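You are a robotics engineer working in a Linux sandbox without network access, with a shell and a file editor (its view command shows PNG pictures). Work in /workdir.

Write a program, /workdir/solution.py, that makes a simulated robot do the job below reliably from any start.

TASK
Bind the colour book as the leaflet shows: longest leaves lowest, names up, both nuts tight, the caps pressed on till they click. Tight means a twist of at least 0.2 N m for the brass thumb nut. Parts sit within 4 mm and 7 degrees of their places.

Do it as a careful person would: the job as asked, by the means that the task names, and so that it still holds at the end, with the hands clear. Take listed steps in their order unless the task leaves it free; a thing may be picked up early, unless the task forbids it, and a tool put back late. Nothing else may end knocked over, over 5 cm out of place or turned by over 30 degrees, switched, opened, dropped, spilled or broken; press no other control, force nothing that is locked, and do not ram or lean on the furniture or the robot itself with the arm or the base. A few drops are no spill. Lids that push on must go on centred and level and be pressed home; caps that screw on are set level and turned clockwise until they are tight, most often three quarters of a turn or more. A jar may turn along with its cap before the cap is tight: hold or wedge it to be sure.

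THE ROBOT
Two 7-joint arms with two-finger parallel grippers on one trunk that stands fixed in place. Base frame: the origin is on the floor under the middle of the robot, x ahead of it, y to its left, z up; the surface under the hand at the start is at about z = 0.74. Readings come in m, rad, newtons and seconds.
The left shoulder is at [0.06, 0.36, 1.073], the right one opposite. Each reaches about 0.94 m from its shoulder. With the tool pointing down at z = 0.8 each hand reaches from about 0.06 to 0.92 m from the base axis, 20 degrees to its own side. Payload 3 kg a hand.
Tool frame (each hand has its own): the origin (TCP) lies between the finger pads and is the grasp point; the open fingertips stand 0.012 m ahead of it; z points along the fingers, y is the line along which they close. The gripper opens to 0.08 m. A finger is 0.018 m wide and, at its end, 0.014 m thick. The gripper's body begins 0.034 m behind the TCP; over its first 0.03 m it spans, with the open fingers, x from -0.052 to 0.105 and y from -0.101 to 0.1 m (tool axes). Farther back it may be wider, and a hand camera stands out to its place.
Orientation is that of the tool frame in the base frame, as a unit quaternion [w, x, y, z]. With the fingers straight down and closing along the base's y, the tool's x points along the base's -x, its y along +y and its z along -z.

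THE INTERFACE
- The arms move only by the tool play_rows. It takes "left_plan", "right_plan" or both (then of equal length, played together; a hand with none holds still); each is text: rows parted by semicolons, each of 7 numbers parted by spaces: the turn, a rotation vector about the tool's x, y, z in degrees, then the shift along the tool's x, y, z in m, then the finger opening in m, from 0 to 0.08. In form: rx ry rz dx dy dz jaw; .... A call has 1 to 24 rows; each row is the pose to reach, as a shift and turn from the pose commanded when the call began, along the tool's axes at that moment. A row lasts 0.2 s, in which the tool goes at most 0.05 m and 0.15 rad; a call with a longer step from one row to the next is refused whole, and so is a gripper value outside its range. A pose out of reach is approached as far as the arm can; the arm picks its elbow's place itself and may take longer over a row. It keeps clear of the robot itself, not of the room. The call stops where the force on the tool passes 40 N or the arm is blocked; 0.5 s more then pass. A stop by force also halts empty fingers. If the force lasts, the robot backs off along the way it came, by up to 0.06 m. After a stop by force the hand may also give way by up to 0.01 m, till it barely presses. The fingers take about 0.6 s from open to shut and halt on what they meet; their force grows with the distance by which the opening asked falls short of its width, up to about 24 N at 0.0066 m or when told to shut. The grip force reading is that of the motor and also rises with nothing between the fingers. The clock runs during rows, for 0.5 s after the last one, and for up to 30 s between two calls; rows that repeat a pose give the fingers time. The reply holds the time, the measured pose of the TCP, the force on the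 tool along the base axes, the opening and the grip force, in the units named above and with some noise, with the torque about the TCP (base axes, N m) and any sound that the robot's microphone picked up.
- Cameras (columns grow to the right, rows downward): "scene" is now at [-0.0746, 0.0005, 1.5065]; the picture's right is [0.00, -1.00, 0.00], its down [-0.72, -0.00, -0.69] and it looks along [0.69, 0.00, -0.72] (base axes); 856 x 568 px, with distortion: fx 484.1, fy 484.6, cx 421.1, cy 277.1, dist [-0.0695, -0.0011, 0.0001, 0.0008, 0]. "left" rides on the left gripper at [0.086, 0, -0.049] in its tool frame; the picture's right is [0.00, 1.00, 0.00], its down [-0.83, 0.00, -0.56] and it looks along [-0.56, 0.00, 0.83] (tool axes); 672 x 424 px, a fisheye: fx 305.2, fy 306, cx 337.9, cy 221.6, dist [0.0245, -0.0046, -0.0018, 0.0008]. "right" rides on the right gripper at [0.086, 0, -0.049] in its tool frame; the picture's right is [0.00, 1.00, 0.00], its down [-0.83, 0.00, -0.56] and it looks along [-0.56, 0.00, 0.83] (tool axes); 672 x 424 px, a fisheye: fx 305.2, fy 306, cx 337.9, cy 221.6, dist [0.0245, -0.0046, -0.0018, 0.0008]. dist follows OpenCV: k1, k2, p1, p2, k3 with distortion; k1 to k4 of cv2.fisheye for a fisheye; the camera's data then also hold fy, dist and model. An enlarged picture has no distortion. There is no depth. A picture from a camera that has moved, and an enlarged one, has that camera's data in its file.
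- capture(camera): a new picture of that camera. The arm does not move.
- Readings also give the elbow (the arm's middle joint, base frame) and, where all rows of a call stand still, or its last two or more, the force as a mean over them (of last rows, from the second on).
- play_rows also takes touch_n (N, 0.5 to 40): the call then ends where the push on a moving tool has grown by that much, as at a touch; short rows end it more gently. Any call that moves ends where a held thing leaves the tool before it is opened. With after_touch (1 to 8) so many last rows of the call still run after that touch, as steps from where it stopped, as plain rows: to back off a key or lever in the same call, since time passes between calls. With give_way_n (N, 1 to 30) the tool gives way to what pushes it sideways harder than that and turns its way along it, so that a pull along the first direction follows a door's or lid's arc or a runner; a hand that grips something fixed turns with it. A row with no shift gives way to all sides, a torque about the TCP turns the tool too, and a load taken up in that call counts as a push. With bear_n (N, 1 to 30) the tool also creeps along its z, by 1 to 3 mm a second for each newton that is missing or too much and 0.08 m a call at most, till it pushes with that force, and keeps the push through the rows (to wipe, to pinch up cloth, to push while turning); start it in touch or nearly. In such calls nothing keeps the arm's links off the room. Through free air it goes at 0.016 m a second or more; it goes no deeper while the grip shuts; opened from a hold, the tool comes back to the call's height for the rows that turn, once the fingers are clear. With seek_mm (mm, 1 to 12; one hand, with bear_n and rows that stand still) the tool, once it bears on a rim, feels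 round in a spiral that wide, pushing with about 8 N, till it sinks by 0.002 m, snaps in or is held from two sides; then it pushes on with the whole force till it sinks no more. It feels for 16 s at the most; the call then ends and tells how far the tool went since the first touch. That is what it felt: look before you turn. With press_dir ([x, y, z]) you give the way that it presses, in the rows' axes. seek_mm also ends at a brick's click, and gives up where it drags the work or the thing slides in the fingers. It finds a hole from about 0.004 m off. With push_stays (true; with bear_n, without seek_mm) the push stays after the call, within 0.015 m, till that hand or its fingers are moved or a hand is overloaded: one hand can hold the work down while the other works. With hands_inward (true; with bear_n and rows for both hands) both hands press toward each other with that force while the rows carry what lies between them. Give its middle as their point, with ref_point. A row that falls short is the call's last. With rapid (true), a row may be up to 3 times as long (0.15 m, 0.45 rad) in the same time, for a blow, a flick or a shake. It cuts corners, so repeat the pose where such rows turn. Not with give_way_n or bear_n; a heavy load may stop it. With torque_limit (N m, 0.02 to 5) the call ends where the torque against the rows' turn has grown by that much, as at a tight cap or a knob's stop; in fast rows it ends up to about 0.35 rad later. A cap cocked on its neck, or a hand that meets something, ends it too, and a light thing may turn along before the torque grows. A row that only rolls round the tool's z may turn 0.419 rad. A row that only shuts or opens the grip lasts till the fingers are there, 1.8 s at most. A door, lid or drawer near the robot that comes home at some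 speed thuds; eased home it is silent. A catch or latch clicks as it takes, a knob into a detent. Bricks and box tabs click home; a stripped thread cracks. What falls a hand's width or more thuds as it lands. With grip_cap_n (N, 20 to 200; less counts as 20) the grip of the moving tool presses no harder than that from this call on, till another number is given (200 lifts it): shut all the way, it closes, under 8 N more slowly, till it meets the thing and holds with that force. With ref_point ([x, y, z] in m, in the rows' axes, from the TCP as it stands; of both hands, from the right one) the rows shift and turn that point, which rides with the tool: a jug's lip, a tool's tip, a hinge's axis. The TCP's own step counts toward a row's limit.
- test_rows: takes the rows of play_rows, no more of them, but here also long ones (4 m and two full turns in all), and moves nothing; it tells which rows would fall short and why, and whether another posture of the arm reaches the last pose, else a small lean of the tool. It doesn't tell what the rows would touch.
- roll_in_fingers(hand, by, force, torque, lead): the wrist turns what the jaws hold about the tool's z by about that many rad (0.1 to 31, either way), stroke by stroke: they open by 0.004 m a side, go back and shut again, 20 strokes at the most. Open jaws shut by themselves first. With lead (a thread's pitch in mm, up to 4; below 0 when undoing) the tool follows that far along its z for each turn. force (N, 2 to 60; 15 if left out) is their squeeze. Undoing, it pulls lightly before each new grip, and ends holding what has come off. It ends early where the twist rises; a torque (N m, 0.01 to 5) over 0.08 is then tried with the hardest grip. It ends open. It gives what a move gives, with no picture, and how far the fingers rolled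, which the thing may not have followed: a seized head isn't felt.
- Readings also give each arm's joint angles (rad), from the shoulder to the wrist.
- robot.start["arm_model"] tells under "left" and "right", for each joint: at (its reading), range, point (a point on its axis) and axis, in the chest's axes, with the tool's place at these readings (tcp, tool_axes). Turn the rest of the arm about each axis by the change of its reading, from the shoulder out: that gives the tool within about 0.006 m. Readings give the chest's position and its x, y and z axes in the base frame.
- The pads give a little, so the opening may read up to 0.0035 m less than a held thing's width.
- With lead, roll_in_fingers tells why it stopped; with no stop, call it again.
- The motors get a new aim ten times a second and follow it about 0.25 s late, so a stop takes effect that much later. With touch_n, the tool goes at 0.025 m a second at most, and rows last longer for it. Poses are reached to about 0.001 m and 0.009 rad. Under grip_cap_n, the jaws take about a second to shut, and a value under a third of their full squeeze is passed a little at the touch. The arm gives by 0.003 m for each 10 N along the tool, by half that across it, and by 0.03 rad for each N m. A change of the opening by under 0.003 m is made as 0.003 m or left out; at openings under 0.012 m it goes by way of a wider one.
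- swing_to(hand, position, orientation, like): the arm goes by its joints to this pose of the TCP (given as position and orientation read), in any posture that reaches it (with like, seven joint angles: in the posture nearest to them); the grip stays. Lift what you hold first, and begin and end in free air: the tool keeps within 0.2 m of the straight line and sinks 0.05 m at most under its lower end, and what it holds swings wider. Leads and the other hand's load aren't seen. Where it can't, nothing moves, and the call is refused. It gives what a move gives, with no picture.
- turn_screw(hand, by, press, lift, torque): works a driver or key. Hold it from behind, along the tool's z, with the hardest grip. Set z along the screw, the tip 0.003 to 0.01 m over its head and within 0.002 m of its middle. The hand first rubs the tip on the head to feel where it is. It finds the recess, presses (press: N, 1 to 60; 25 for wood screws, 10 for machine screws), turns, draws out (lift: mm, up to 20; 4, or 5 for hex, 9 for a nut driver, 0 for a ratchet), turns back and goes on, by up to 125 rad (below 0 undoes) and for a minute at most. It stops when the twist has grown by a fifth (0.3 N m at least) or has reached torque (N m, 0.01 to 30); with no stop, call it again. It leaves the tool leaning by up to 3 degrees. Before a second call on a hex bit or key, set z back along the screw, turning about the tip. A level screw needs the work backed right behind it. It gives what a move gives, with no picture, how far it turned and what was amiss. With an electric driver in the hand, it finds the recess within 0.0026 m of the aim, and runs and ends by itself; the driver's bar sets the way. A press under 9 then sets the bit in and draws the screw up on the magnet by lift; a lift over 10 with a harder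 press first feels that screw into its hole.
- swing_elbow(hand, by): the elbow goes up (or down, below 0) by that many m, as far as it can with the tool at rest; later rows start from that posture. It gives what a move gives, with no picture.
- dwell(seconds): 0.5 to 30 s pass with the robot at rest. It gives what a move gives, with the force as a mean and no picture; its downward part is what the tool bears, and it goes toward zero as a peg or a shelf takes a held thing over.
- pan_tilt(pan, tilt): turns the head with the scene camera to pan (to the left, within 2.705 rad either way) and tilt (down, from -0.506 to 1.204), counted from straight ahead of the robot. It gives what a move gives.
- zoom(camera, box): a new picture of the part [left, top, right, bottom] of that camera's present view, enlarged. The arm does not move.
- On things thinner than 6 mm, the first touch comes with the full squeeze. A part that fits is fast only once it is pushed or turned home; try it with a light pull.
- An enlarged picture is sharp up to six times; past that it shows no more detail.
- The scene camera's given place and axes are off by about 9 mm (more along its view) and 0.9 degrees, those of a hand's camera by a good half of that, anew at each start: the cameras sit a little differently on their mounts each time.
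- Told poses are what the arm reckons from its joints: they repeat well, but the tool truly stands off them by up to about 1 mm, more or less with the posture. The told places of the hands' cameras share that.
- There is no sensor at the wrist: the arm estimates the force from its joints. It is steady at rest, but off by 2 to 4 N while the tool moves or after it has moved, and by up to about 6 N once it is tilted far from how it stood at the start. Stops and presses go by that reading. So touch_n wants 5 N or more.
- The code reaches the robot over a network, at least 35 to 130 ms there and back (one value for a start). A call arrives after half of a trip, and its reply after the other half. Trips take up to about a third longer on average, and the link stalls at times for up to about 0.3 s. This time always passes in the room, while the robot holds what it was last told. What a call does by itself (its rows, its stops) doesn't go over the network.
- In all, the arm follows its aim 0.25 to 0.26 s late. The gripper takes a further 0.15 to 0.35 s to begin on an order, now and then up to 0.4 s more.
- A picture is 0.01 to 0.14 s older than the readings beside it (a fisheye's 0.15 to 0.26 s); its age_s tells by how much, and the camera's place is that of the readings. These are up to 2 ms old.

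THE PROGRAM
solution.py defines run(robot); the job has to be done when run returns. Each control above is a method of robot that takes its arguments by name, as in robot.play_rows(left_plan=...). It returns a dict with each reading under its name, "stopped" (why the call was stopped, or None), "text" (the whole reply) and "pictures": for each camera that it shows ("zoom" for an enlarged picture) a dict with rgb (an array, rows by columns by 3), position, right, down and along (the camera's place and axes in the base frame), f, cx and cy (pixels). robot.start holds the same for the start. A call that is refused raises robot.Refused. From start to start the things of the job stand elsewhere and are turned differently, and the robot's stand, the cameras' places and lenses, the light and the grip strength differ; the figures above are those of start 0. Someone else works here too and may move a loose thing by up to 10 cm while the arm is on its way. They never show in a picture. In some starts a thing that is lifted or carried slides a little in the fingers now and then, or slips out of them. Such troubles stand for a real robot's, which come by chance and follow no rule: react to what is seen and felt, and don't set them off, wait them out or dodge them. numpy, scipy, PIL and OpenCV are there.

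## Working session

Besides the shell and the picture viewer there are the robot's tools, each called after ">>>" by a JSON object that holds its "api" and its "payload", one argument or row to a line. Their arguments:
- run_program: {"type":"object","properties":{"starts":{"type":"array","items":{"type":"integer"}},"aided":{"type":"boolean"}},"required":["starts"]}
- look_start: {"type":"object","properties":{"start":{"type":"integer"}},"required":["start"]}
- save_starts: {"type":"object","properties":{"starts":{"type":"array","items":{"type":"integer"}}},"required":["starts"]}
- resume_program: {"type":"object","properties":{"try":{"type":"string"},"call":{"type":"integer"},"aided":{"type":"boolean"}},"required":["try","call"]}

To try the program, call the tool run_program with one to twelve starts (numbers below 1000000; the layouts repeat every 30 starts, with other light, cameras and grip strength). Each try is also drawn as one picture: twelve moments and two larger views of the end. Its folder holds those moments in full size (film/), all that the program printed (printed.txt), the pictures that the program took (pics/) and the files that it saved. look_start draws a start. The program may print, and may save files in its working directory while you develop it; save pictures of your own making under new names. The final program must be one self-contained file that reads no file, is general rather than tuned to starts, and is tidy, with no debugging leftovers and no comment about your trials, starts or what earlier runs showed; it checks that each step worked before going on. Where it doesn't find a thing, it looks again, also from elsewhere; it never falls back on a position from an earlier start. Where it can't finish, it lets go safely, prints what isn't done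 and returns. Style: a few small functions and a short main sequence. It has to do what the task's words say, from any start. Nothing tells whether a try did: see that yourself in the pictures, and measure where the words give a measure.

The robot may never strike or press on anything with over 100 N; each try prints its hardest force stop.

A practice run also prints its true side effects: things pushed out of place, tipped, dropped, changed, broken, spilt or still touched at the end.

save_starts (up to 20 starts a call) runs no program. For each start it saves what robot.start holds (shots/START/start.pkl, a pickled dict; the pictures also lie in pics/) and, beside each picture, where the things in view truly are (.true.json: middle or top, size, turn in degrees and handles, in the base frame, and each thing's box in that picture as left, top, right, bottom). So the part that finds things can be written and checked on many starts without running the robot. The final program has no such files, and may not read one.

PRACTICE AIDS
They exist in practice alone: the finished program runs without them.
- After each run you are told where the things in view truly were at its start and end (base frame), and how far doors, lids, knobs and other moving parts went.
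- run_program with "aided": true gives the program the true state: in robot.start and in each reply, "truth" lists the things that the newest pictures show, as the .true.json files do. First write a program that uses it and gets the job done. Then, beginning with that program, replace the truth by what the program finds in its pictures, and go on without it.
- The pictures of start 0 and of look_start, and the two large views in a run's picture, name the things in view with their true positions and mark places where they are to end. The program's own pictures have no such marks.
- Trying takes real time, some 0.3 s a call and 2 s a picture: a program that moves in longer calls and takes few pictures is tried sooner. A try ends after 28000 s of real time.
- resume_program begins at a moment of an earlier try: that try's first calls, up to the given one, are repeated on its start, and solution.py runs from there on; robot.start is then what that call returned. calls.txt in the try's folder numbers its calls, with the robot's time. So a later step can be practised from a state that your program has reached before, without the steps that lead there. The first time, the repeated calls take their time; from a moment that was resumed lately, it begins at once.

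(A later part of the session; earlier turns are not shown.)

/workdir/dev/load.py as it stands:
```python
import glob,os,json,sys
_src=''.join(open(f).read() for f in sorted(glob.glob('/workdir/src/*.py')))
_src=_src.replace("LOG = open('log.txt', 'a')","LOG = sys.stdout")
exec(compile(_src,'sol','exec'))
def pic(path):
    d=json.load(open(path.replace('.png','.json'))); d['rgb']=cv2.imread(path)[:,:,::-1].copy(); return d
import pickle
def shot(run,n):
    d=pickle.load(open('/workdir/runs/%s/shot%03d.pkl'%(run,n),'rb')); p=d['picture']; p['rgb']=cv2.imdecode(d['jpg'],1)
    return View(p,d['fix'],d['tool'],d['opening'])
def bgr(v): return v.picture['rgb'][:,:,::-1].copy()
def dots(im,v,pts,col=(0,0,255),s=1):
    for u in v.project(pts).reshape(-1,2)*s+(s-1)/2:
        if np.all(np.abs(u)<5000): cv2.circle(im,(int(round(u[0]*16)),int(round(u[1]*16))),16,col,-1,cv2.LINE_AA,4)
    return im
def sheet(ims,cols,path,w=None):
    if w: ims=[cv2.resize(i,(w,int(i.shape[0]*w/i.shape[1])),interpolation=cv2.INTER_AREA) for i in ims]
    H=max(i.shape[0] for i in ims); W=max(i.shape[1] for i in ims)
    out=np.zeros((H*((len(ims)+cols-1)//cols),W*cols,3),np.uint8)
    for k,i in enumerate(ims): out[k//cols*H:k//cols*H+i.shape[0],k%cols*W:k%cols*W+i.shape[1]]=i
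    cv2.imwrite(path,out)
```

>>> {"api": "run_program", "payload": {
  "starts": [0,5]
}}

```text
start 0: the program ran to its end; ended at 1434 s after 915 calls; force stops 0; side effects: none; picture: runs/053_start0/film.png
truly, at the start (base frame, m): clay shade leaf middle [0.796, 0.372, 0.759], turned -90.0 degrees; sage shade leaf middle [0.653, 0.372, 0.759], turned -90.0 degrees; pine shade leaf middle [0.781, 0.298, 0.759], turned -90.0 degrees; mist shade leaf middle [0.638, 0.298, 0.759], turned -90.0 degrees; peach shade leaf middle [0.819, 0.224, 0.759], turned -90.0 degrees; brick shade leaf middle [0.676, 0.224, 0.759], turned -90.0 degrees; moss shade leaf middle [0.804, 0.15, 0.759], turned -90.0 degrees; amber shade leaf middle [0.661, 0.15, 0.759], turned -90.0 degrees; willow shade leaf middle [0.818, -0.11, 0.759], turned -90.0 degrees; ivy shade leaf middle [0.675, -0.11, 0.759], turned -90.0 degrees; rust shade leaf middle [0.781, -0.184, 0.759], turned -90.0 degrees; shell shade leaf middle [0.638, -0.184, 0.759], turned -90.0 degrees; fern shade leaf middle [0.796, -0.258, 0.759], turned -90.0 degrees; apricot shade leaf middle [0.653, -0.258, 0.759], turned -90.0 degrees; clamp bar middle [0.588, 0.02, 0.76], turned -90.0 degrees; brass thumb nut middle [0.747, -0.371, 0.756], turned 157.0 degrees
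truly, at the end (base frame, m): clay shade leaf middle [0.733, -0.016, 0.773], turned -90.0 degrees; sage shade leaf middle [0.748, 0.056, 0.783], turned -90.0 degrees; pine shade leaf middle [0.719, 0.056, 0.763], turned -90.0 degrees; mist shade leaf middle [0.762, 0.056, 0.793], turned -90.0 degrees; peach shade leaf middle [0.755, -0.016, 0.788], turned -89.0 degrees; brick shade leaf middle [0.726, -0.015, 0.768], turned -90.0 degrees; moss shade leaf middle [0.74, 0.056, 0.778], turned -90.0 degrees; amber shade leaf middle [0.74, -0.015, 0.778], turned -90.0 degrees; willow shade leaf middle [0.756, 0.055, 0.788], turned -90.0 degrees; ivy shade leaf middle [0.725, 0.056, 0.768], turned -90.0 degrees; rust shade leaf middle [0.718, -0.015, 0.763], turned -90.0 degrees; shell shade leaf middle [0.763, -0.016, 0.793], turned -90.0 degrees; fern shade leaf middle [0.734, 0.056, 0.773], turned -90.0 degrees; apricot shade leaf middle [0.748, -0.016, 0.783], turned -90.0 degrees; clamp bar middle [0.782, 0.02, 0.799], turned -90.0 degrees; brass thumb nut middle [0.782, -0.028, 0.81], turned -179.0 degrees
The book is bound.

start 5: the program ran to its end; ended at 1635 s after 995 calls; force stops 0; side effects: none; picture: runs/053_start5/film.png
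truly, at the start (base frame, m): clay shade leaf middle [0.796, 0.372, 0.759], turned -90.0 degrees; sage shade leaf middle [0.653, 0.372, 0.759], turned -90.0 degrees; pine shade leaf middle [0.781, 0.298, 0.759], turned -90.0 degrees; mist shade leaf middle [0.638, 0.298, 0.759], turned -90.0 degrees; peach shade leaf middle [0.819, 0.224, 0.759], turned -90.0 degrees; brick shade leaf middle [0.676, 0.224, 0.759], turned -90.0 degrees; moss shade leaf middle [0.804, 0.15, 0.759], turned -90.0 degrees; amber shade leaf middle [0.661, 0.15, 0.759], turned -90.0 degrees; willow shade leaf middle [0.818, -0.11, 0.759], turned -90.0 degrees; ivy shade leaf middle [0.675, -0.11, 0.759], turned -90.0 degrees; rust shade leaf middle [0.781, -0.184, 0.759], turned -90.0 degrees; shell shade leaf middle [0.638, -0.184, 0.759], turned -90.0 degrees; fern shade leaf middle [0.796, -0.258, 0.759], turned -90.0 degrees; apricot shade leaf middle [0.653, -0.258, 0.759], turned -90.0 degrees; clamp bar middle [0.588, 0.02, 0.76], turned -90.0 degrees; brass thumb nut middle [0.904, -0.265, 0.752], turned 89.0 degrees
truly, at the end (base frame, m): clay shade leaf middle [0.734, -0.018, 0.773], turned -92.0 degrees; sage shade leaf middle [0.749, 0.052, 0.783], turned -91.0 degrees; pine shade leaf middle [0.719, 0.053, 0.763], turned -91.0 degrees; mist shade leaf middle [0.764, 0.053, 0.793], turned -91.0 degrees; peach shade leaf middle [0.755, -0.019, 0.788], turned -91.0 degrees; brick shade leaf middle [0.726, -0.015, 0.768], turned -93.0 degrees; moss shade leaf middle [0.742, 0.052, 0.778], turned -91.0 degrees; amber shade leaf middle [0.741, -0.018, 0.778], turned -91.0 degrees; willow shade leaf middle [0.757, 0.052, 0.788], turned -90.0 degrees; ivy shade leaf middle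 [0.727, 0.049, 0.768], turned -87.0 degrees; rust shade leaf middle [0.719, -0.017, 0.763], turned -91.0 degrees; shell shade leaf middle [0.763, -0.019, 0.793], turned -91.0 degrees; fern shade leaf middle [0.735, 0.053, 0.773], turned -91.0 degrees; apricot shade leaf middle [0.748, -0.019, 0.783], turned -91.0 degrees; clamp bar middle [0.782, 0.016, 0.799], turned -91.0 degrees; brass thumb nut middle [0.783, 0.065, 0.81], turned 121.0 degrees
Trouble: a part slipped out of the fingers.
The book is bound.
```

View /workdir/runs/053_start0/film.png

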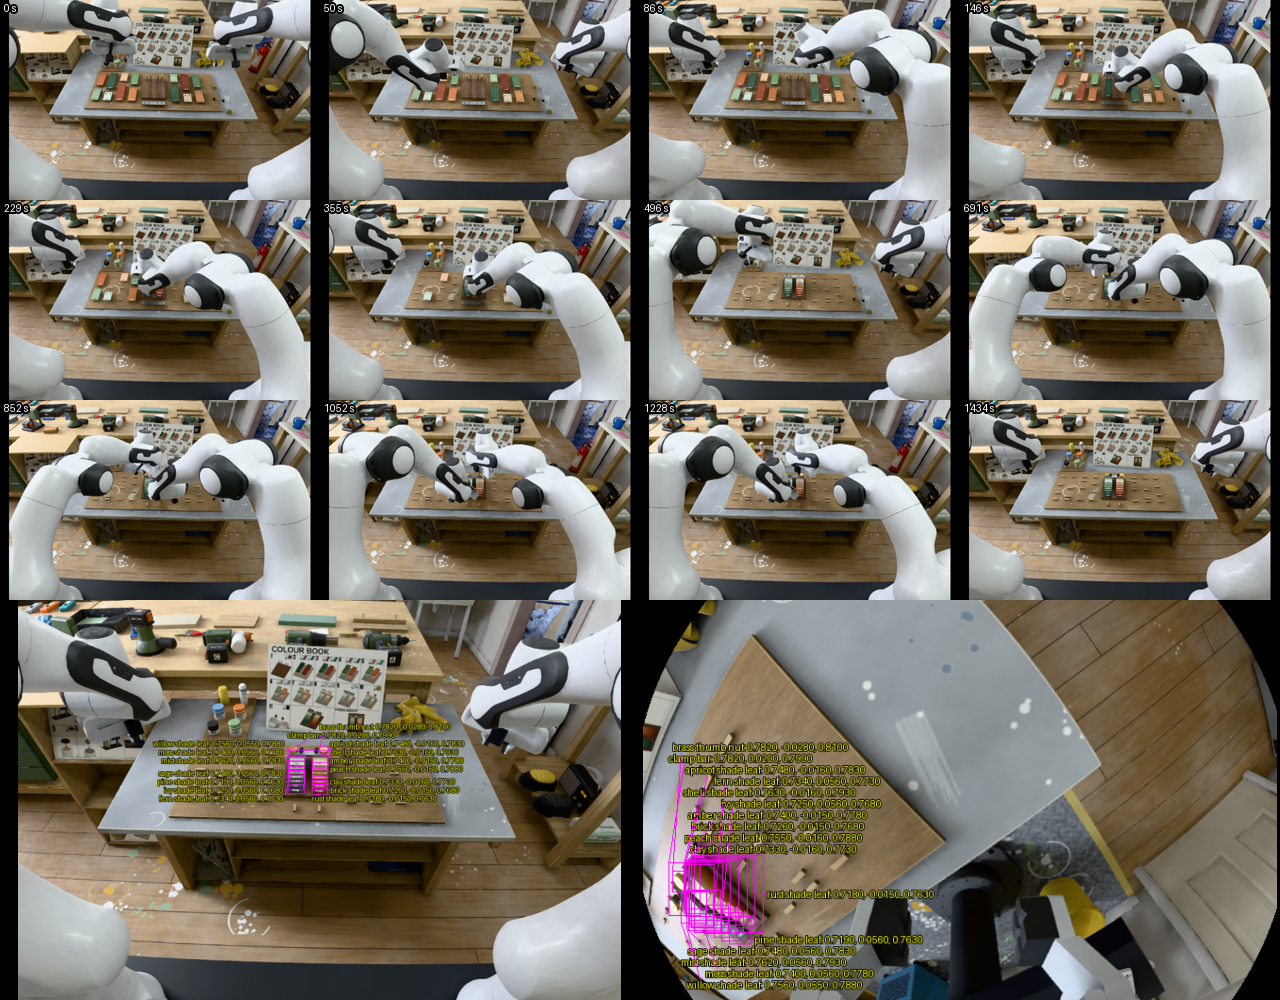

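```bash
cd /workdir; for r in 053_start0 053_start5; do echo == $r; grep -a -E "TROUBLE|MOUNT|TIGHTEN|PRESS|^turns|on post|^stroke|^hold|sought|SHORT" runs/$r/log.txt | cut -c1-160; done; ls runs/053_start0 | grep -v shot
```

```text
== 053_start0
MOUNT nut [ 0.     -0.048   0.0565] False
hold right nut [ 0.748  -0.3701  0.7587] 1.9 [-66.  25.   0.] -0.21988037659314014 [-0.004  0.     0.008]
   on post [0.0028 0.0952 6.2227]
MOUNT nut [0.     0.048  0.0565] False
hold right nut [ 0.5453 -0.4169  0.7494] 2.4 [-93.  25.   0.] 0.33501790029961576 [-0.004 -0.     0.008]
   on post [0.0005 0.0187 6.1551]
TIGHTEN left
stroke [138.2018   0.       0.    ] [42.2018  0.      0.    ] 13
turns 6.4
   on post [ 0.0067 -0.8748 -1.217 ]
TIGHTEN right
stroke [-41.7356   0.       0.    ] [-137.7356    0.        0.    ] 13
turns 6.399999999999999
   on post [-0.0064 -0.2258 -0.8395]
MOUNT cap [ 0.     -0.024   0.0545] False
hold right cap [ 0.6359 -0.4037  0.7469] 3.3 [-134.   25.    0.] 0.12612883236021077 [-0.007   0.      0.0118]
   on post [0.0072 0.2172 6.6619]
PRESS right
MOUNT cap [0.     0.024  0.0545] False
hold right cap [ 0.6387 -0.3446  0.7558] 3.4 [-134.   25.    0.] 0.08824409327230319 [-0.007   0.      0.0118]
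   on post [0.0073 0.3646 5.8704]
PRESS left
== 053_start5
TROUBLE a part slipped out of the fingers
sought a leaf of 126 mm (array([0.7574, 0.0397, 0.7761]), array([0.728 , 0.1125, 0.4988]))
MOUNT nut [ 0.     -0.048   0.0565] False
hold right nut [ 0.7157 -0.404   0.7507] 4.9 [-127.   33.    0.] -0.37844826263511605 [-0.004  0.     0.008]
   on post [0.0009 0.3161 6.5469]
MOUNT nut [0.     0.048  0.0565] False
hold right nut [ 0.9061 -0.2654  0.7531] 104.7 [-2. 30.  0.] None [0.    0.    0.008]
hold left nut [ 0.663  -0.1057  0.7623] 74.5 [112.   0.   0.] None [-0.     0.     0.008]
hold left nut [ 0.6581 -0.1123  0.7589] 4.1 [-31.  25.   0.] -0.13122364000132458 [-0.004  0.     0.008]
   on post [ 0.0049 -0.134   6.3505]
TIGHTEN left
stroke [137.9002   0.       0.    ] [41.9002  0.      0.    ] 13
turns 6.4
   on post [-0.0087  0.1988 -0.7157]
TIGHTEN right
stroke [-41.9813   0.       0.    ] [-137.9813    0.        0.    ] 13
turns 6.4
   on post [0.0001 0.0087 0.2544]
MOUNT cap [ 0.     -0.024   0.0545] False
hold right cap [ 0.7684 -0.434   0.7484] 1.5 [-48.  25.   0.] -0.9267944775533108 [-0.007   0.      0.0118]
   on post [-0.0069 -0.2351  6.2206]
PRESS right
MOUNT cap [0.     0.024  0.0545] False
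hold right cap [ 0.6535 -0.3131  0.7573] 1.7 [-4. 25.  0.] -1.140146861303338 [-0.007  -0.      0.0118]
   on post [0.0119 0.6058 5.4578]
PRESS left
calls.txt
film
film.png
log.txt
pics
printed.txt
solution.py
```

```bash
cd /workdir && nproc; for r in 053_start0 053_start5; do ls -l --time-style=full-iso runs/$r | grep -E "shot001|shot050|shot100|log.txt|film.png|solution|calls"; ls runs/$r | grep -c shot; done; head -5 runs/053_start0/calls.txt; tail -2 runs/053_start0/calls.txt; ls runs/053_start0/pics | wc -l
```

```text
2
-rw-r--r-- 1 agent agent   19737 1970-01-01 00:00:00.000000000 +0000 calls.txt
-rw-r--r-- 1 agent agent 1848698 1970-01-01 00:00:00.000000000 +0000 film.png
-rw-r--r-- 1 agent agent  156306 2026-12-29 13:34:40.727690732 +0000 log.txt
-rw-r--r-- 1 agent agent  435863 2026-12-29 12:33:12.127727362 +0000 shot001.pkl
-rw-r--r-- 1 agent agent  560159 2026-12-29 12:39:47.414187243 +0000 shot050.pkl
-rw-r--r-- 1 agent agent  544279 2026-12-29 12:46:52.061324754 +0000 shot100.pkl
-rw-r--r-- 1 agent agent   76965 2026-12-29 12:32:54.756017117 +0000 solution.py
118
-rw-r--r-- 1 agent agent   21543 1970-01-01 00:00:00.000000000 +0000 calls.txt
-rw-r--r-- 1 agent agent 1866685 1970-01-01 00:00:00.000000000 +0000 film.png
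-rw-r--r-- 1 agent agent  167016 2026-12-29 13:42:32.038903765 +0000 log.txt
-rw-r--r-- 1 agent agent  427114 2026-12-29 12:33:12.759559624 +0000 shot001.pkl
-rw-r--r-- 1 agent agent  425046 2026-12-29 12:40:03.089879855 +0000 shot050.pkl
-rw-r--r-- 1 agent agent  415088 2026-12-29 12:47:33.266404966 +0000 shot100.pkl
-rw-r--r-- 1 agent agent   76965 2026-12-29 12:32:55.110113790 +0000 solution.py
138
1 1.4 s play_rows
2 4.6 s play_rows
3 7.8 s play_rows
4 11.4 s play_rows
5 15.0 s play_rows
914 1432.6 s play_rows
915 1434.2 s swing_to
242
```

```bash
cd /workdir && grep -a -n -B22 -A50 "TROUBLE" runs/053_start5/log.txt | cut -c1-210
```

```text
171-    l 4 err [ 0.3 -0.3 -0.2] -0.0 -0.1 at [ 0.7346 -0.0167  0.8339] 0 25 0.0 f [-2.3 -0.7  0.8] w 0.045 31.3 j [ 0.4  0.9  0.1  1.5 -0.6  0.5 -2.1] 198.4   
172-    l 6 err [0.4 0.1 0.2] -0.0 -0.2 at [ 0.7347 -0.0163  0.8253] 0 25 0.0 f [-0.9 -0.2  0.5] w 0.045 31.0 j [ 0.4  0.9  0.1  1.5 -0.6  0.5 -2.1] 200.2 {'touch_n': 15}  
173-  shot 37
174-   in hand [-0.0282 -0.1743  0.0465 -0.1448  0.0106  0.2948] [1. 1. 1. 1. 1.]
175-    l 8 err [ 0.1  0.1 -0.2] -0.0 -0.1 at [ 0.7344 -0.0163  0.7834] 0 25 0.0 f [-1.  -1.6  1.3] w 0.045 31.4 j [ 0.5  1.   0.1  1.4 -0.7  0.4 -2.1] 203.2 {'touch_n': 15}  
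176-    l 2 err [0.1 0.1 0. ] -0.0 -0.1 at [ 0.7344 -0.0163  0.7836] 0 25 0.0 f [-1.  -1.7  1.5] w 0.0521 0.0 j [ 0.5  1.   0.1  1.4 -0.7  0.4 -2.1] 204.6   
177-    l 5 err [-0.1  0.4 -0.3] -0.0 -0.1 at [ 0.7342 -0.016   0.8407] 0 25 0.0 f [0.7 0.  0.2] w 0.0521 0.0 j [ 0.4  0.8  0.1  1.5 -0.6  0.5 -2.1] 206.3   
178-  shot 38
179-   seated [ 0.003   0.9251  0.1904 -0.071   0.1796 -0.2471] [1.   1.   1.   0.84 0.81]
180-PLATE a leaf of 126 mm [0.    0.036 0.015] False
181-grip right [-0.05   0.    -0.008] 25 0.0 0
182-    l 6 err [-0.3 -0.2  0.1] 0.0 0.0 at [ 0.7339 -0.0162  0.9301] 0 25 0.0 f [-0.2  0.2 -0.8] w 0.0521 0.1 j [ 0.4  0.7  0.2  1.5 -0.6  0.6 -2.2] 208.4   
183-    l 15 err [ 0.3  0.6 -0.6] -0.1 -0.2 at [0.6203 0.4606 0.9794] 40 10 -0.0 f [ 0.3 -1.   1.4] w 0.0521 0.1 j [-0.2  0.1  0.   2.2 -0.1  0.7 -2.5] 212.0   
184-    r 10 err [-0.5 -0.2 -0.7] 0.1 0.0 at [ 0.7967 -0.2586  0.8403] 0 25 -0.1 f [ 0.7  0.1 -1.1] w 0.0592 0.1 j [-0.   0.8  0.2  1.7 -0.6  0.3 -2.6] 214.7   
185-    r 5 err [-0.6  0.1 -1.1] 0.1 0.0 at [ 0.7966 -0.2583  0.7935] 0 25 -0.1 f [-0.4  0.2 -0.4] w 0.0592 0.1 j [-0.   0.9  0.1  1.7 -0.6  0.2 -2.6] 216.3   
186-  shot 39
187-pick 0.126 [ 0.8441 -0.2583  0.762 ] -0.02669123258848068
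188-    r 4 err [-0.6  0.2 -0.3] 0.0 0.0 at [ 0.7962 -0.2581  0.7833] 0 25 -0.1 f [ 0.1 -0.3 -0.1] w 0.0592 0.0 j [-0.   0.9  0.1  1.6 -0.6  0.2 -2.5] 218.0   
189-    r 4 err [-0.9  0.2 -0.2] 0.0 0.0 at [ 0.7959 -0.2581  0.7694] 0 25 -0.1 f [ 1.1 -0.6 -1. ] w 0.0592 0.1 j [ 0.   0.9  0.1  1.6 -0.6  0.2 -2.5] 219.5 {'touch_n': 10}  
190-    r 2 err [-0.9  0.2 -0.2] 0.0 0.0 at [ 0.7959 -0.2581  0.7694] 0 25 -0.1 f [ 1.1 -0.7 -1. ] w 0.045 31.0 j [ 0.   0.9  0.1  1.6 -0.6  0.2 -2.5] 221.4   
191-    r 5 err [-0.1 -0.4 -0.3] 0.0 0.0 at [ 0.7958 -0.2585  0.8377] 0 25 -0.1 f [ 1.   0.5 -3. ] w 0.045 30.8 j [-0.1  0.8  0.2  1.7 -0.6  0.3 -2.6] 223.1   
192-    r 11 err [-0.3 -1.6 -1.1] 0.0 -0.2 at [0.7059 0.0539 0.8369] 0 25 -0.2 f [-0.3 -1.5 -1.2] w 0.035 0.0 j [ 0.5  0.8  0.   1.5 -0.6  0.5 -2.1] 225.5  stopped in row 10 (right hand): the held thing left th
193:TROUBLE a part slipped out of the fingers
194-    r 2 err [-0.2 -0.   0.2] 0.1 -0.0 at [0.7057 0.0539 0.8371] 0 25 -0.2 f [ 0.1 -1.4 -1.9] w 0.0418 0.1 j [ 0.5  0.8  0.   1.5 -0.6  0.5 -2.1] 226.9   
195-    r 6 err [-0.2 -0.3 -0.2] -0.1 0.0 at [0.7055 0.0536 0.9298] 0 25 -0.2 f [ 0.9 -0.5 -0.6] w 0.0418 0.1 j [ 0.5  0.7  0.1  1.6 -0.6  0.6 -2.2] 228.8   
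196-    r 15 err [ 0.1 -0.6  0.9] -0.0 0.1 at [ 0.6201 -0.4606  0.9809] -40 10 -0.1 f [ 0.  -0.1 -0.5] w 0.0418 0.2 j [-0.1  0.1 -0.   2.2 -0.1  0.7 -2.5] 232.4   
197-PLATE a leaf of 126 mm [0.    0.036 0.015] True
198-    l 14 err [ 0.3 -0.4 -0.5] 0.3 0.1 at [0.7366 0.0162 0.8695] 0 28 0.2 f [ 0.6  0.3 -0.1] w 0.0521 0.0 j [ 0.4  0.8  0.1  1.6 -0.7  0.4 -2.1] 235.8   
199-    l 4 err [-0.4 -0.3 -0.9] -0.2 0.1 at [0.7359 0.0163 0.8383] 0 28 0.2 f [ 0.5 -0.1 -0.9] w 0.0521 0.0 j [ 0.4  0.8  0.   1.6 -0.7  0.4 -2.1] 237.3   
200-  shot 40
201-contrast 0.9
202-fit_board [0.7821 0.0194 0.7611] -0.02 192 0.98
203-  shot 41
204-   seated [-0.0712  0.1241  0.4651  0.4651 -0.3843 -4.9363] [1.   0.93 0.52 0.69 0.75]
205-    l 6 err [-0.4  0.6 -0.1] 0.0 0.0 at [0.7355 0.0169 0.9299] 0 28 0.2 f [ 1.9 -0.3 -1.8] w 0.0521 0.1 j [ 0.4  0.6  0.1  1.6 -0.7  0.5 -2.2] 240.8   
206-    l 14 err [ 0.6 -0.1 -0.2] -0.3 0.0 at [0.6206 0.4599 0.9798] 40 10 0.0 f [ 0.  -1.4  0.8] w 0.0521 0.0 j [-0.2  0.1  0.   2.2 -0.2  0.7 -2.5] 244.3   
207-    r 9 err [0.2 0.7 0.3] -0.1 -0.1 at [ 0.7596 -0.2575  0.8962] 0 28 0.1 f [ 0.2  0.9 -0.8] w 0.0797 0.0 j [ 0.1  0.6  0.   1.9 -0.4  0.2 -2.7] 246.7   
208-  shot 42
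209-    r 5 err [-0.3  0.7 -0.3] -0.1 -0.1 at [ 0.7155 -0.2197  0.8947] 0 28 0.1 f [ 1.6 -0.6 -0.2] w 0.0797 0.1 j [ 0.2  0.5 -0.1  2.1 -0.5  0.1 -2.5] 250.5   
210-  shot 43
211-    r 6 err [ 0.3  0.4 -0.3] -0.1 0.0 at [ 0.7161 -0.34    0.8947] 0 28 0.1 f [ 0.5  1.2 -0.6] w 0.0797 0.0 j [-0.1  0.5  0.1  2.1 -0.4  0.1 -2.8] 254.6   
212-  shot 44
213-    r 9 err [-0.1  0.2  0. ] -0.1 0.0 at [ 0.7158 -0.1002  0.895 ] 0 28 0.1 f [ 1.  -0.4  0.1] w 0.0797 0.0 j [ 0.5  0.6 -0.1  1.9 -0.5  0.2 -2.3] 259.2   
214-  shot 45
215-    r 8 err [ 0.1 -0.3  0.5] -0.1 0.0 at [ 0.5759 -0.2207  0.8955] 0 28 0.1 f [2.  0.7 0.4] w 0.0797 0.0 j [ 0.7  0.2 -0.6  2.5 -0.9 -0.  -2.1] 264.2   
216-  shot 46
217-    r 6 err [ 0.6 -0.1 -0.1] 0.1 0.1 at [ 0.5764 -0.3405  0.8949] 0 28 -0.0 f [-0.5  0.7 -1.1] w 0.0797 0.1 j [ 0.1  0.2 -0.3  2.6 -0.8 -0.1 -2.4] 269.7   
218-  shot 47
219-    r 9 err [-0.6  0.1 -0.6] 0.1 0.0 at [ 0.5753 -0.1003  0.8944] 0 28 -0.0 f [ 1.5 -0.1 -0.5] w 0.0797 0.1 j [ 0.9  0.3 -0.5  2.3 -0.7  0.1 -2. ] 274.5   
220-  shot 48
221-    r 4 err [ 0.   0.2 -0.1] -0.0 0.1 at [ 0.5753 -0.1001  0.9299] 0 28 -0.0 f [ 0.2 -0.3 -1.3] w 0.0797 0.1 j [ 0.9  0.2 -0.4  2.4 -0.7  0.2 -2. ] 279.8   
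222-    r 12 err [ 0.3 -0.4  0.7] 0.4 0.3 at [ 0.6203 -0.4604  0.9807] -40 10 -0.1 f [0.7 0.  0.5] w 0.0797 0.0 j [ 0.5  0.1 -0.6  2.2 -0.   0.7 -2.6] 282.9   
223-   swing [ 0.6198 -0.4604  0.9807] [-40.1341   9.9758   0.1031] [-0.089, 0.11, -0.073, 2.225, -0.131, 0.661, -2.505] 284.6 None
224-    l 14 err [1.9 0.5 0.3] 0.5 -0.1 at [0.72   0.0172 0.8983] 0 28 0.1 f [-1.  -0.4  0.6] w 0.08 0.0 j [ 0.4  0.7  0.1  1.7 -0.7  0.4 -2.1] 288.1   
225-  shot 49
226-    l 6 err [ 1.3 -0.2  0.7] 0.0 0.1 at [0.6915 0.0362 0.8542] 0 10 0.1 f [-1.3 -2.2 -2.1] w 0.08 0.0 j [ 0.2  0.7  0.3  1.7 -0.5  0.7 -2.4] 293.1   
227-  shot 50
228-sought a leaf of 126 mm (array([0.7574, 0.0397, 0.7761]), array([0.728 , 0.1125, 0.4988]))
229-grip left [-0.05   0.    -0.008] 25 0.0 0
230-    l 5 err [ 1.1 -0.2  0.5] 0.0 -0.1 at [0.7112 0.0388 0.8415] 1 25 0.2 f [-0.9 -1.3 -0.6] w 0.0589 0.1 j [ 0.4  0.7  0.1  1.7 -0.7  0.4 -2.1] 295.0   
231-    l 4 err [0.5 0.1 0.6] 0.0 -0.1 at [0.7106 0.0391 0.8094] 1 25 0.2 f [-1.1 -1.5 -1.3] w 0.0589 0.2 j [ 0.4  0.8  0.   1.7 -0.7  0.3 -2.1] 296.4   
232-  shot 51
233-pick 0.126 [0.7572 0.0391 0.7764] 0.7907097957212901
234-    l 4 err [ 0.5 -0.1  0.4] -0.1 -0.0 at [0.7103 0.0383 0.7985] 1 25 0.7 f [-2.2 -1.8  0.1] w 0.0589 0.1 j [ 0.4  0.8  0.   1.7 -0.7  0.3 -2. ] 298.0   
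235-    l 4 err [1.  0.  2.1] 0.2 0.1 at [0.7108 0.0384 0.7862] 1 25 0.1 f [-1.2 -1.   2. ] w 0.0589 0.1 j [ 0.4  0.8  0.   1.7 -0.7  0.3 -2. ] 299.6 {'touch_n': 10}  
236-    l 2 err [0.6 0.  2. ] 0.1 0.1 at [0.7104 0.0384 0.7861] 1 25 0.2 f [-1.7 -1.2  3.3] w 0.045 30.8 j [ 0.4  0.8  0.   1.7 -0.7  0.3 -2. ] 301.5   
237-    l 5 err [0.6 0.4 0.1] 0.0 0.0 at [0.711  0.0388 0.8403] 1 25 0.4 f [-0.6 -0.4 -0.8] w 0.045 30.9 j [ 0.4  0.7  0.1  1.7 -0.7  0.4 -2.1] 303.2   
238-    l 4 err [0.1 0.1 0. ] 0.4 -0.3 at [0.7074 0.0556 0.8402] 0 25 -0.2 f [-0.9 -0.6 -0.4] w 0.045 31.2 j [ 0.4  0.7  0.1  1.8 -0.7  0.3 -2.1] 304.6   
239-  shot 52
240-   in hand [-0.0793  0.4744  1.8011  0.0737  0.9928 -0.3244] [1.   1.   0.96 1.   1.  ]
241-contrast 0.94
242-fit_board [0.7822 0.0189 0.7611] 0.11 96 0.99
243-    l 4 err [ 0.6 -0.2 -0.4] 0.1 0.1 at [0.7358 0.0552 0.8357] -2 26 -0.5 f [-0.5 -1.1 -1. ] w 0.045 30.8 j [ 0.3  0.8  0.1  1.7 -0.7  0.3 -2.2] 306.5   
```

```bash
cd /workdir && grep -a -n -E "seated|PLATE|TIGHTEN|fit_board|  shot" runs/053_start5/log.txt | awk '/PLATE/{printf "\n"} {printf "%s | ", $0}' | sed -E 's/[0-9]+://g; s/([0-9]\.[0-9])[0-9]{3}([] ])/\1\2/g' | tr -s ' ' | cut -c1-330 | head -8; echo; grep -a -n -E "TIGHTEN|fit_board|  shot|MOUNT|PRESS" runs/053_start5/log.txt | tail -52 | cut -c1-100 | tr '\n' '|'
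```

```text
 shot 1 | shot 2 | shot 3 | shot 4 | shot 5 | shot 6 | shot 7 | shot 8 | shot 9 | shot 10 | fit_board [0.7 0.0 0.761 ] 0.03 192 0.97 | shot 11 | shot 12 | shot 13 | shot 14 | shot 15 | shot 16 | shot 17 | shot 18 | shot 19 | shot 20 | shot 21 | shot 22 | 
PLATE a leaf of 156 mm [0. 0.036 0.005] False | shot 23 | shot 24 | fit_board [0.7 0.0 0.761 ] 0.15 96 0.99 | shot 25 | shot 26 | seated [-0.0 -0.7 0.4 0.5 -0.1 -1.1] [1. 1. 0.92 0.88 0.88] | 
PLATE a leaf of 156 mm [ 0. -0.036 0.005] False | shot 27 | shot 28 | fit_board [0.7 0.0 0.7] -0.12 96 0.99 | shot 29 | shot 30 | seated [ 0.0 -1.4 0.512 0.5 0.3 -0.7] [1. 1. 1. 0.91 0.78] | 
PLATE a leaf of 141 mm [0. 0.036 0.01 ] False | shot 31 | shot 32 | fit_board [0.7 0.0 0.7] -0.04 96 0.99 | shot 33 | shot 34 | seated [ 0.0 0.4 0.2 0.6 0.0 -0.3] [1. 1. 1. 0.81 0.75] | 
PLATE a leaf of 141 mm [ 0. -0.036 0.01 ] False | shot 35 | shot 36 | fit_board [0.7 0.0 0.7] -0.09 96 1.0 | shot 37 | shot 38 | seated [ 0.003 0.9 0.1 -0.071 0.1 -0.2] [1. 1. 1. 0.84 0.81] | 
PLATE a leaf of 126 mm [0. 0.036 0.015] False | shot 39 | 
PLATE a leaf of 126 mm [0. 0.036 0.015] True | shot 40 | fit_board [0.7 0.0 0.7] -0.02 192 0.98 | shot 41 | seated [-0.0 0.1 0.4 0.4 -0.3 -4.9] [1. 0.93 0.52 0.69 0.75] | shot 42 | shot 43 | shot 44 | shot 45 | shot 46 | shot 47 | shot 48 | shot 49 | shot 50 | shot 51 | shot 52 | fit_board [0.7 0.0 0.7] 0.11 96 0.99 | shot 53 | 
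PLATE a leaf of 126 mm [ 0. -0.036 0.015] False | shot 55 | shot 56 | fit_board [0.7 0.0 0.761 ] -0.08 96 1.0 | shot 57 | shot 58 | seated [-0.017 0.4 0.168 0.8 0.0 0.1] [1. 1. 0.92 0.81 0.81] | 

532:  shot 104|537:  shot 105|540:  shot 106|542:  shot 107|546:  shot 108|549:  shot 109|551:  shot 110|557:  shot 111|566:  shot 112|569:fit_board [0.7822 0.0193 0.7615] -0.13 96 0.92|577:  shot 113|580:MOUNT nut [0.     0.048  0.0565] False|584:  shot 114|601:  shot 115|604:  shot 116|606:  shot 117|614:  shot 118|629:  shot 119|632:  shot 120|634:  shot 121|640:  shot 122|649:  shot 123|652:fit_board [0.7826 0.0192 0.7612] -0.19 96 0.95|660:  shot 124|663:TIGHTEN left|666:  shot 125|668:fit_board [0.7824 0.0192 0.7607] -0.1 96 0.97|1082:  shot 126|1084:fit_board [0.7827 0.0189 0.7611] 0.14 96 0.99|1086:  shot 127|1089:TIGHTEN right|1094:  shot 128|1096:fit_board [0.782  0.0195 0.7611] 0.02 96 0.98|1514:  shot 129|1516:fit_board [0.7823 0.0164 0.7609] -0.93 96 0.95|1518:  shot 130|1521:MOUNT cap [ 0.     -0.024   0.0545] False|1525:  shot 131|1534:  shot 132|1537:fit_board [0.7822 0.0165 0.7615] -1.07 96 0.97|1545:  shot 133|1548:PRESS right|1551:  shot 134|1553:fit_board [0.7822 0.0166 0.7606] -1.14 96 0.8|1573:MOUNT cap [0.     0.024  0.0545] False|1577:  shot 135|1586:  shot 136|1589:fit_board [0.7819 0.016  0.7611] -1.24 96 0.98|1597:  shot 137|1600:PRESS left|1605:  shot 138|1607:fit_board [0.7826 0.0162 0.7607] -0.79 96 0.98|
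```

```bash
cd /workdir && cat tools/xs.sh tools/shots.py; sed -n '/TIGHTEN left/,/TIGHTEN right/p' runs/053_start5/log.txt | grep -a -E "^    r " | cut -c1-150 | head -40
```

```text
#!/bin/bash
# xs.sh RUN : one line per stroke
awk '/^X 0 /{printf "\n"} /^X [0-9]+ 0\.0/{gsub(/[][]/," "); printf "%s:%d/%.1f(%.1f,%.1f) ",$2,$3*1e4+.5,$4,$5,$6} /^(TIGHTEN|stroke|turns|TROUBLE|fit_board|   on post)/{printf "\n%s",$0} END{print ""}' /workdir/runs/$1/log.txt
import sys
exec(open('/workdir/dev/load.py').read())
run=sys.argv[1]; cols=int(sys.argv[2]); w=int(sys.argv[3])
ims=[]
for n in sys.argv[4:]:
    im=bgr(shot(run,int(n))); cv2.putText(im,n,(5,25),0,0.9,(0,0,255),2); ims.append(im)
sheet(ims,cols,'/tmp/s.png',w)
    r 18 err [-1.   0.5  0.9] 0.2 0.2 at [ 0.6446 -0.0329  0.8709] -143 -15 -0.1 f [ 1.3 -0.1  0.6] w 0.0 21.8 j [ 0.8  0.6 -0.3  1.9  0.4  0.4 -0.4] 
    r 5 err [-0.6  0.   0.1] 0.3 0.1 at [ 0.645  -0.0334  0.7927] -143 -15 -0.1 f [ 2.   1.  -0.4] w 0.0 22.4 j [ 0.7  0.7 -0.2  1.9  0.5  0.3 -0.5] 8
    r 8 err [-0.6 -0.4  8. ] 0.2 0.2 at [ 0.645  -0.0338  0.7816] -143 -15 -0.1 f [ 1.7 -0.5 -0.9] w 0.0 22.7 j [ 0.7  0.7 -0.2  1.9  0.5  0.3 -0.5] 8
    r 6 err [2.5 2.5 9.8] -0.3 -1.2 at [ 0.6446 -0.0336  0.781 ] -144 -16 0.3 f [ 3.1  1.7 16. ] w 0.0 21.9 j [ 0.7  0.7 -0.2  1.9  0.5  0.3 -0.5] 854
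    r 4 err [ 2.1  2.2 12.4] -0.3 -1.2 at [ 0.6447 -0.0336  0.7809] -144 -16 0.3 f [-0.2  0.7 20.1] w 0.0 21.8 j [ 0.7  0.8 -0.2  1.9  0.5  0.3 -0.5] 
    r 7 err [  0.6  -1.1 -12.4] 0.0 1.1 at [ 0.6455 -0.0345  0.9176] -144 -15 -0.0 f [ 0.4  0.4 -1.4] w 0.0 22.4 j [ 0.8  0.5 -0.3  1.9  0.4  0.5 -0.4
    r 18 err [ 2.1 -0.8 -6.4] -0.1 -0.5 at [ 0.6221 -0.4608  0.9736] -40 10 -0.7 f [ 1.5  0.9 -0.9] w 0.0 21.7 j [ 0.2  0.1 -0.4  2.2 -0.1  0.7 -2.5] 
```

```bash
cd /workdir && for r in 053_start0 053_start5; do echo == $r; grep -a -E "in hand" runs/$r/log.txt | sed -E 's/([0-9]\.[0-9])[0-9]+/\1/g; s/\] \[.*//; s/ +/ /g; s/in hand//' | tr '\n' '|'; echo; grep -a -A9 "^survey" runs/$r/log.txt | grep -a -E "^   [0-9]+ \[" | sed -E 's/([0-9]\.[0-9]{3})[0-9]+/\1/g; s/ +/ /g' | tr '\n' '|'; echo; done; cat dev/load.py; tail -5 runs/053_start5/printed.txt
```

```text
== 053_start0
  [-0.0 0.0 -0.1 -0.4 -0.6 -0.2|  [-0.1 -0.0 0.0 -0.1 0.0 0.2|  [-0.0 0.1 0.3 0.2 0.1 0.3|  [-0.0 -0.0 -0.0 -0.3 0.4 0.0|  [-0.0 0.5 0.0 0.1 0.0 0.1|  [-0.1 -0.5 0.1 0.1 0.0 -0.2|  [-0.0 0.5 -0.2 -0.0 -0.4 -0.0|  [-0.1 -0.6 0.1 0.1 0.2 0.0|  [-0.1 0.9 -0.0 -0.1 -0.2 0.4|  [-0.1 -0.0 0.2 0.0 0.2 -0.1|  [-0.0 0.4 -0.2 -0.2 -0.5 0.6|  [-0.0 -0.0 0.0 0.0 0.1 -0.0|  [-0.1 0.4 -0.3 0.3 -1.0 0.1|  [ 0.0 0.3 0.0 -0.0 -0.0 -0.3 |  [-0.1 0.0 0.0 -0.1 -0.5 -0.0|  [-0.1 0.1 0.1 0.2 0.2 -0.1|  [-0.1 -0.0 0.0 0.3 -0.4 0.1|  [-0.1 -0.5 0.0 -0.7 0.2 -0.4|  [-0.1 0.0 0.1 0.3 0.0 -0.3|  [-0.0 -0.0 -0.0 -0.3 0.6 0.4|  [-0.0 1.0 0.2 0.2 -0.0 -0.5|  [ 0.0 0.1 -0.0 -0.3 -0.3 -0.2|  [-0.1 -0.3 0.0 0.0 -0.0 -0.1|  [-0.0 -0.0 0.0 0.1 -0.0 -0.2|  [-0.2 -1.4 0.0 0.0 -0.4 -0.4 |  [-0.2 0.5 0.0 0.2 -0.0 0.3|  [-0.0 -0.5 -0.0 0.1 0.1 -0.2|  [ 0.0 0.5 0.0 -0.1 -0.1 0.0|  [ 0.2 -0.2 0.0 -0.1 0.1 0.7|  [ 0.1 -0.3 -0.1 0.2 -0.0 -0.3|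  [ 1.4 -0.2 -0. ]|  [ 2.4 -0.0 0. ]|  [ 1.6 -0.1 0. ]|  [ 1.6 -0.3 0. ]|
 111 [0.701 0.150 0.762] -0.1 0.19 | 66 [0.656 0.298 0.762] 0.2 -0.31 | 141 [0.731 0.224 0.761] 0.6 0.34 | 156 [0.844 0.298 0.761] -0.1 -0.61 | 96 [0.686 0.372 0.761] 0.4 -0.33 | 111 [0.844 0.150 0.761] 0.1 -0.48 | 126 [0.844 0.372 0.761] 0.3 0.34 | 81 [0.844 0.224 0.761] 0.1 -0.06 | 132 [0.587 0.019 0.762] -0.0 0.00| 141 [ 0.732 -0.106 0.762] 0.2 -0.65 | 96 [ 0.687 -0.255 0.762] -0.1 0.07 | 126 [ 0.845 -0.255 0.761] 0.1 -0.54 | 66 [ 0.657 -0.180 0.762] -0.2 -0.14 | 81 [ 0.844 -0.106 0.762 ] 0.1 -0.33 | 156 [ 0.846 -0.180 0.761] -0.2 0.35|
== 053_start5
  [-0.0 -2.3 -0.2 -0.2 -0.0 1.9|  [-0.0 -0.4 0.0 0.0 -0.2 0.2|  [-0.0 0.3 -0.6 -0.4 -0.9 0.0|  [-0.0 0.0 0.1 0.1 0.0 0.3|  [-0.0 0.8 0.0 0.0 -0.1 0.0|  [-0.0 0.1 0.0 -0.1 0.0 0.1|  [ 0.0 0.4 -0.2 0.1 -0.3 -0.2|  [-0.0 -0.1 0.0 -0.1 0.0 0.2|  [-0.0 0.4 1.8 0.0 0.9 -0.3|  [-0.0 -0.1 0.0 -0.1 0.4 0.2|  [-0.0 -0.4 -0.0 -0.2 0.0 -2.8|  [-0.0 -0.3 0.0 0.1 -0.2 -0.2|  [-0.0 0.7 0.5 0.1 0.4 -0.3|  [-0.0 0.2 0.0 -0.0 0.0 0.3|  [-0.0 0.2 -0.0 0.2 -0.3 -0.1|  [-0.0 -0.0 -0.0 0.0 0.0 0.3|  [-0.0 -0.1 -0.1 -0.1 -0.1 -0.4|  [-0.0 -0.0 -0.0 -0.0 -0.1 0.1|  [-0.0 -0.0 -0.0 -0.1 -0.4 -0.0|  [-0.0 0.0 0.0 0.0 0.2 -0.0|  [-0.0 1.0 0.4 0.3 0.0 -0.7|  [-0.0 0.1 -0.0 0.0 0.1 0.1|  [-0.0 -0.5 0. 0.2 -0.2 -0.1|  [-0.0 0.0 0.1 0.1 0.0 -0.0|  [-0.0 -0.1 0.0 -0.0 -0.5 -0.3|  [ 0.0 0.1 -0.0 -0.2 0.1 -0.4|  [ 0.0 -0.8 -0.1 0.4 -0.1 -0.5|  [ 0.0 0.7 0.2 -0.1 0.2 0.2|  [ 0.4 -1.2 -0.2 -0.0 -0.1 0.3|  [ 0.0 -1.1 0.2 0.1 0.1 -0.0|  [-0.9 0.2 -0. ]|  [-0.0 -0.4 -0. ]|  [-0.4 0.1 -0. ]|  [ 0.8 -0.7 -0. ]|
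 111 [0.703 0.149 0.761] -0.3 0.24 | 66 [0.657 0.298 0.762] 0.1 -0.27 | 156 [0.846 0.298 0.761] 0.0 -0.52 | 96 [0.687 0.372 0.761] 0.2 -0.33 | 141 [0.733 0.223 0.761] -0.3 0.40 | 111 [0.846 0.149 0.761] -0.0 -0.43 | 126 [0.846 0.372 0.761] 0.1 0.36 | 81 [0.845 0.224 0.761] 0.1 -0.03 | 132 [0.588 0.019 0.762] -0.0 0.00| 96 [ 0.686 -0.258 0.762] -0.2 0.11 | 126 [ 0.844 -0.258 0.761] -0.1 -0.49 | 66 [ 0.656 -0.183 0.762] -0.2 -0.10 | 141 [ 0.731 -0.109 0.761] -0.2 -0.62 | 81 [ 0.844 -0.110 0.762] 0.0 -0.31 | 156 [ 0.844 -0.184 0.760] 0.0 0.41 | 132 [0.587 0.021 0.763] -0.0 0.00|
import glob,os,json,sys
_src=''.join(open(f).read() for f in sorted(glob.glob('/workdir/src/*.py')))
_src=_src.replace("LOG = open('log.txt', 'a')","LOG = sys.stdout")
exec(compile(_src,'sol','exec'))
def pic(path):
    d=json.load(open(path.replace('.png','.json'))); d['rgb']=cv2.imread(path)[:,:,::-1].copy(); return d
import pickle
def shot(run,n):
    d=pickle.load(open('/workdir/runs/%s/shot%03d.pkl'%(run,n),'rb')); p=d['picture']; p['rgb']=cv2.imdecode(d['jpg'],1)
    return View(p,d['fix'],d['tool'],d['opening'])
def bgr(v): return v.picture['rgb'][:,:,::-1].copy()
def dots(im,v,pts,col=(0,0,255),s=1):
    for u in v.project(pts).reshape(-1,2)*s+(s-1)/2:
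        if np.all(np.abs(u)<5000): cv2.circle(im,(int(round(u[0]*16)),int(round(u[1]*16))),16,col,-1,cv2.LINE_AA,4)
    return im
def sheet(ims,cols,path,w=None):
    if w: ims=[cv2.resize(i,(w,int(i.shape[0]*w/i.shape[1])),interpolation=cv2.INTER_AREA) for i in ims]
    H=max(i.shape[0] for i in ims); W=max(i.shape[1] for i in ims)
    out=np.zeros((H*((len(ims)+cols-1)//cols),W*cols,3),np.uint8)
    for k,i in enumerate(ims): out[k//cols*H:k//cols*H+i.shape[0],k%cols*W:k%cols*W+i.shape[1]]=i
    cv2.imwrite(path,out)
Trouble: a part slipped out of the fingers.
The book is bound.
```

```bash
cd /workdir && python3 tools/shots.py 053_start5 3 520 10 41 49 130 133 137 && echo ok
```

```text
ok
```

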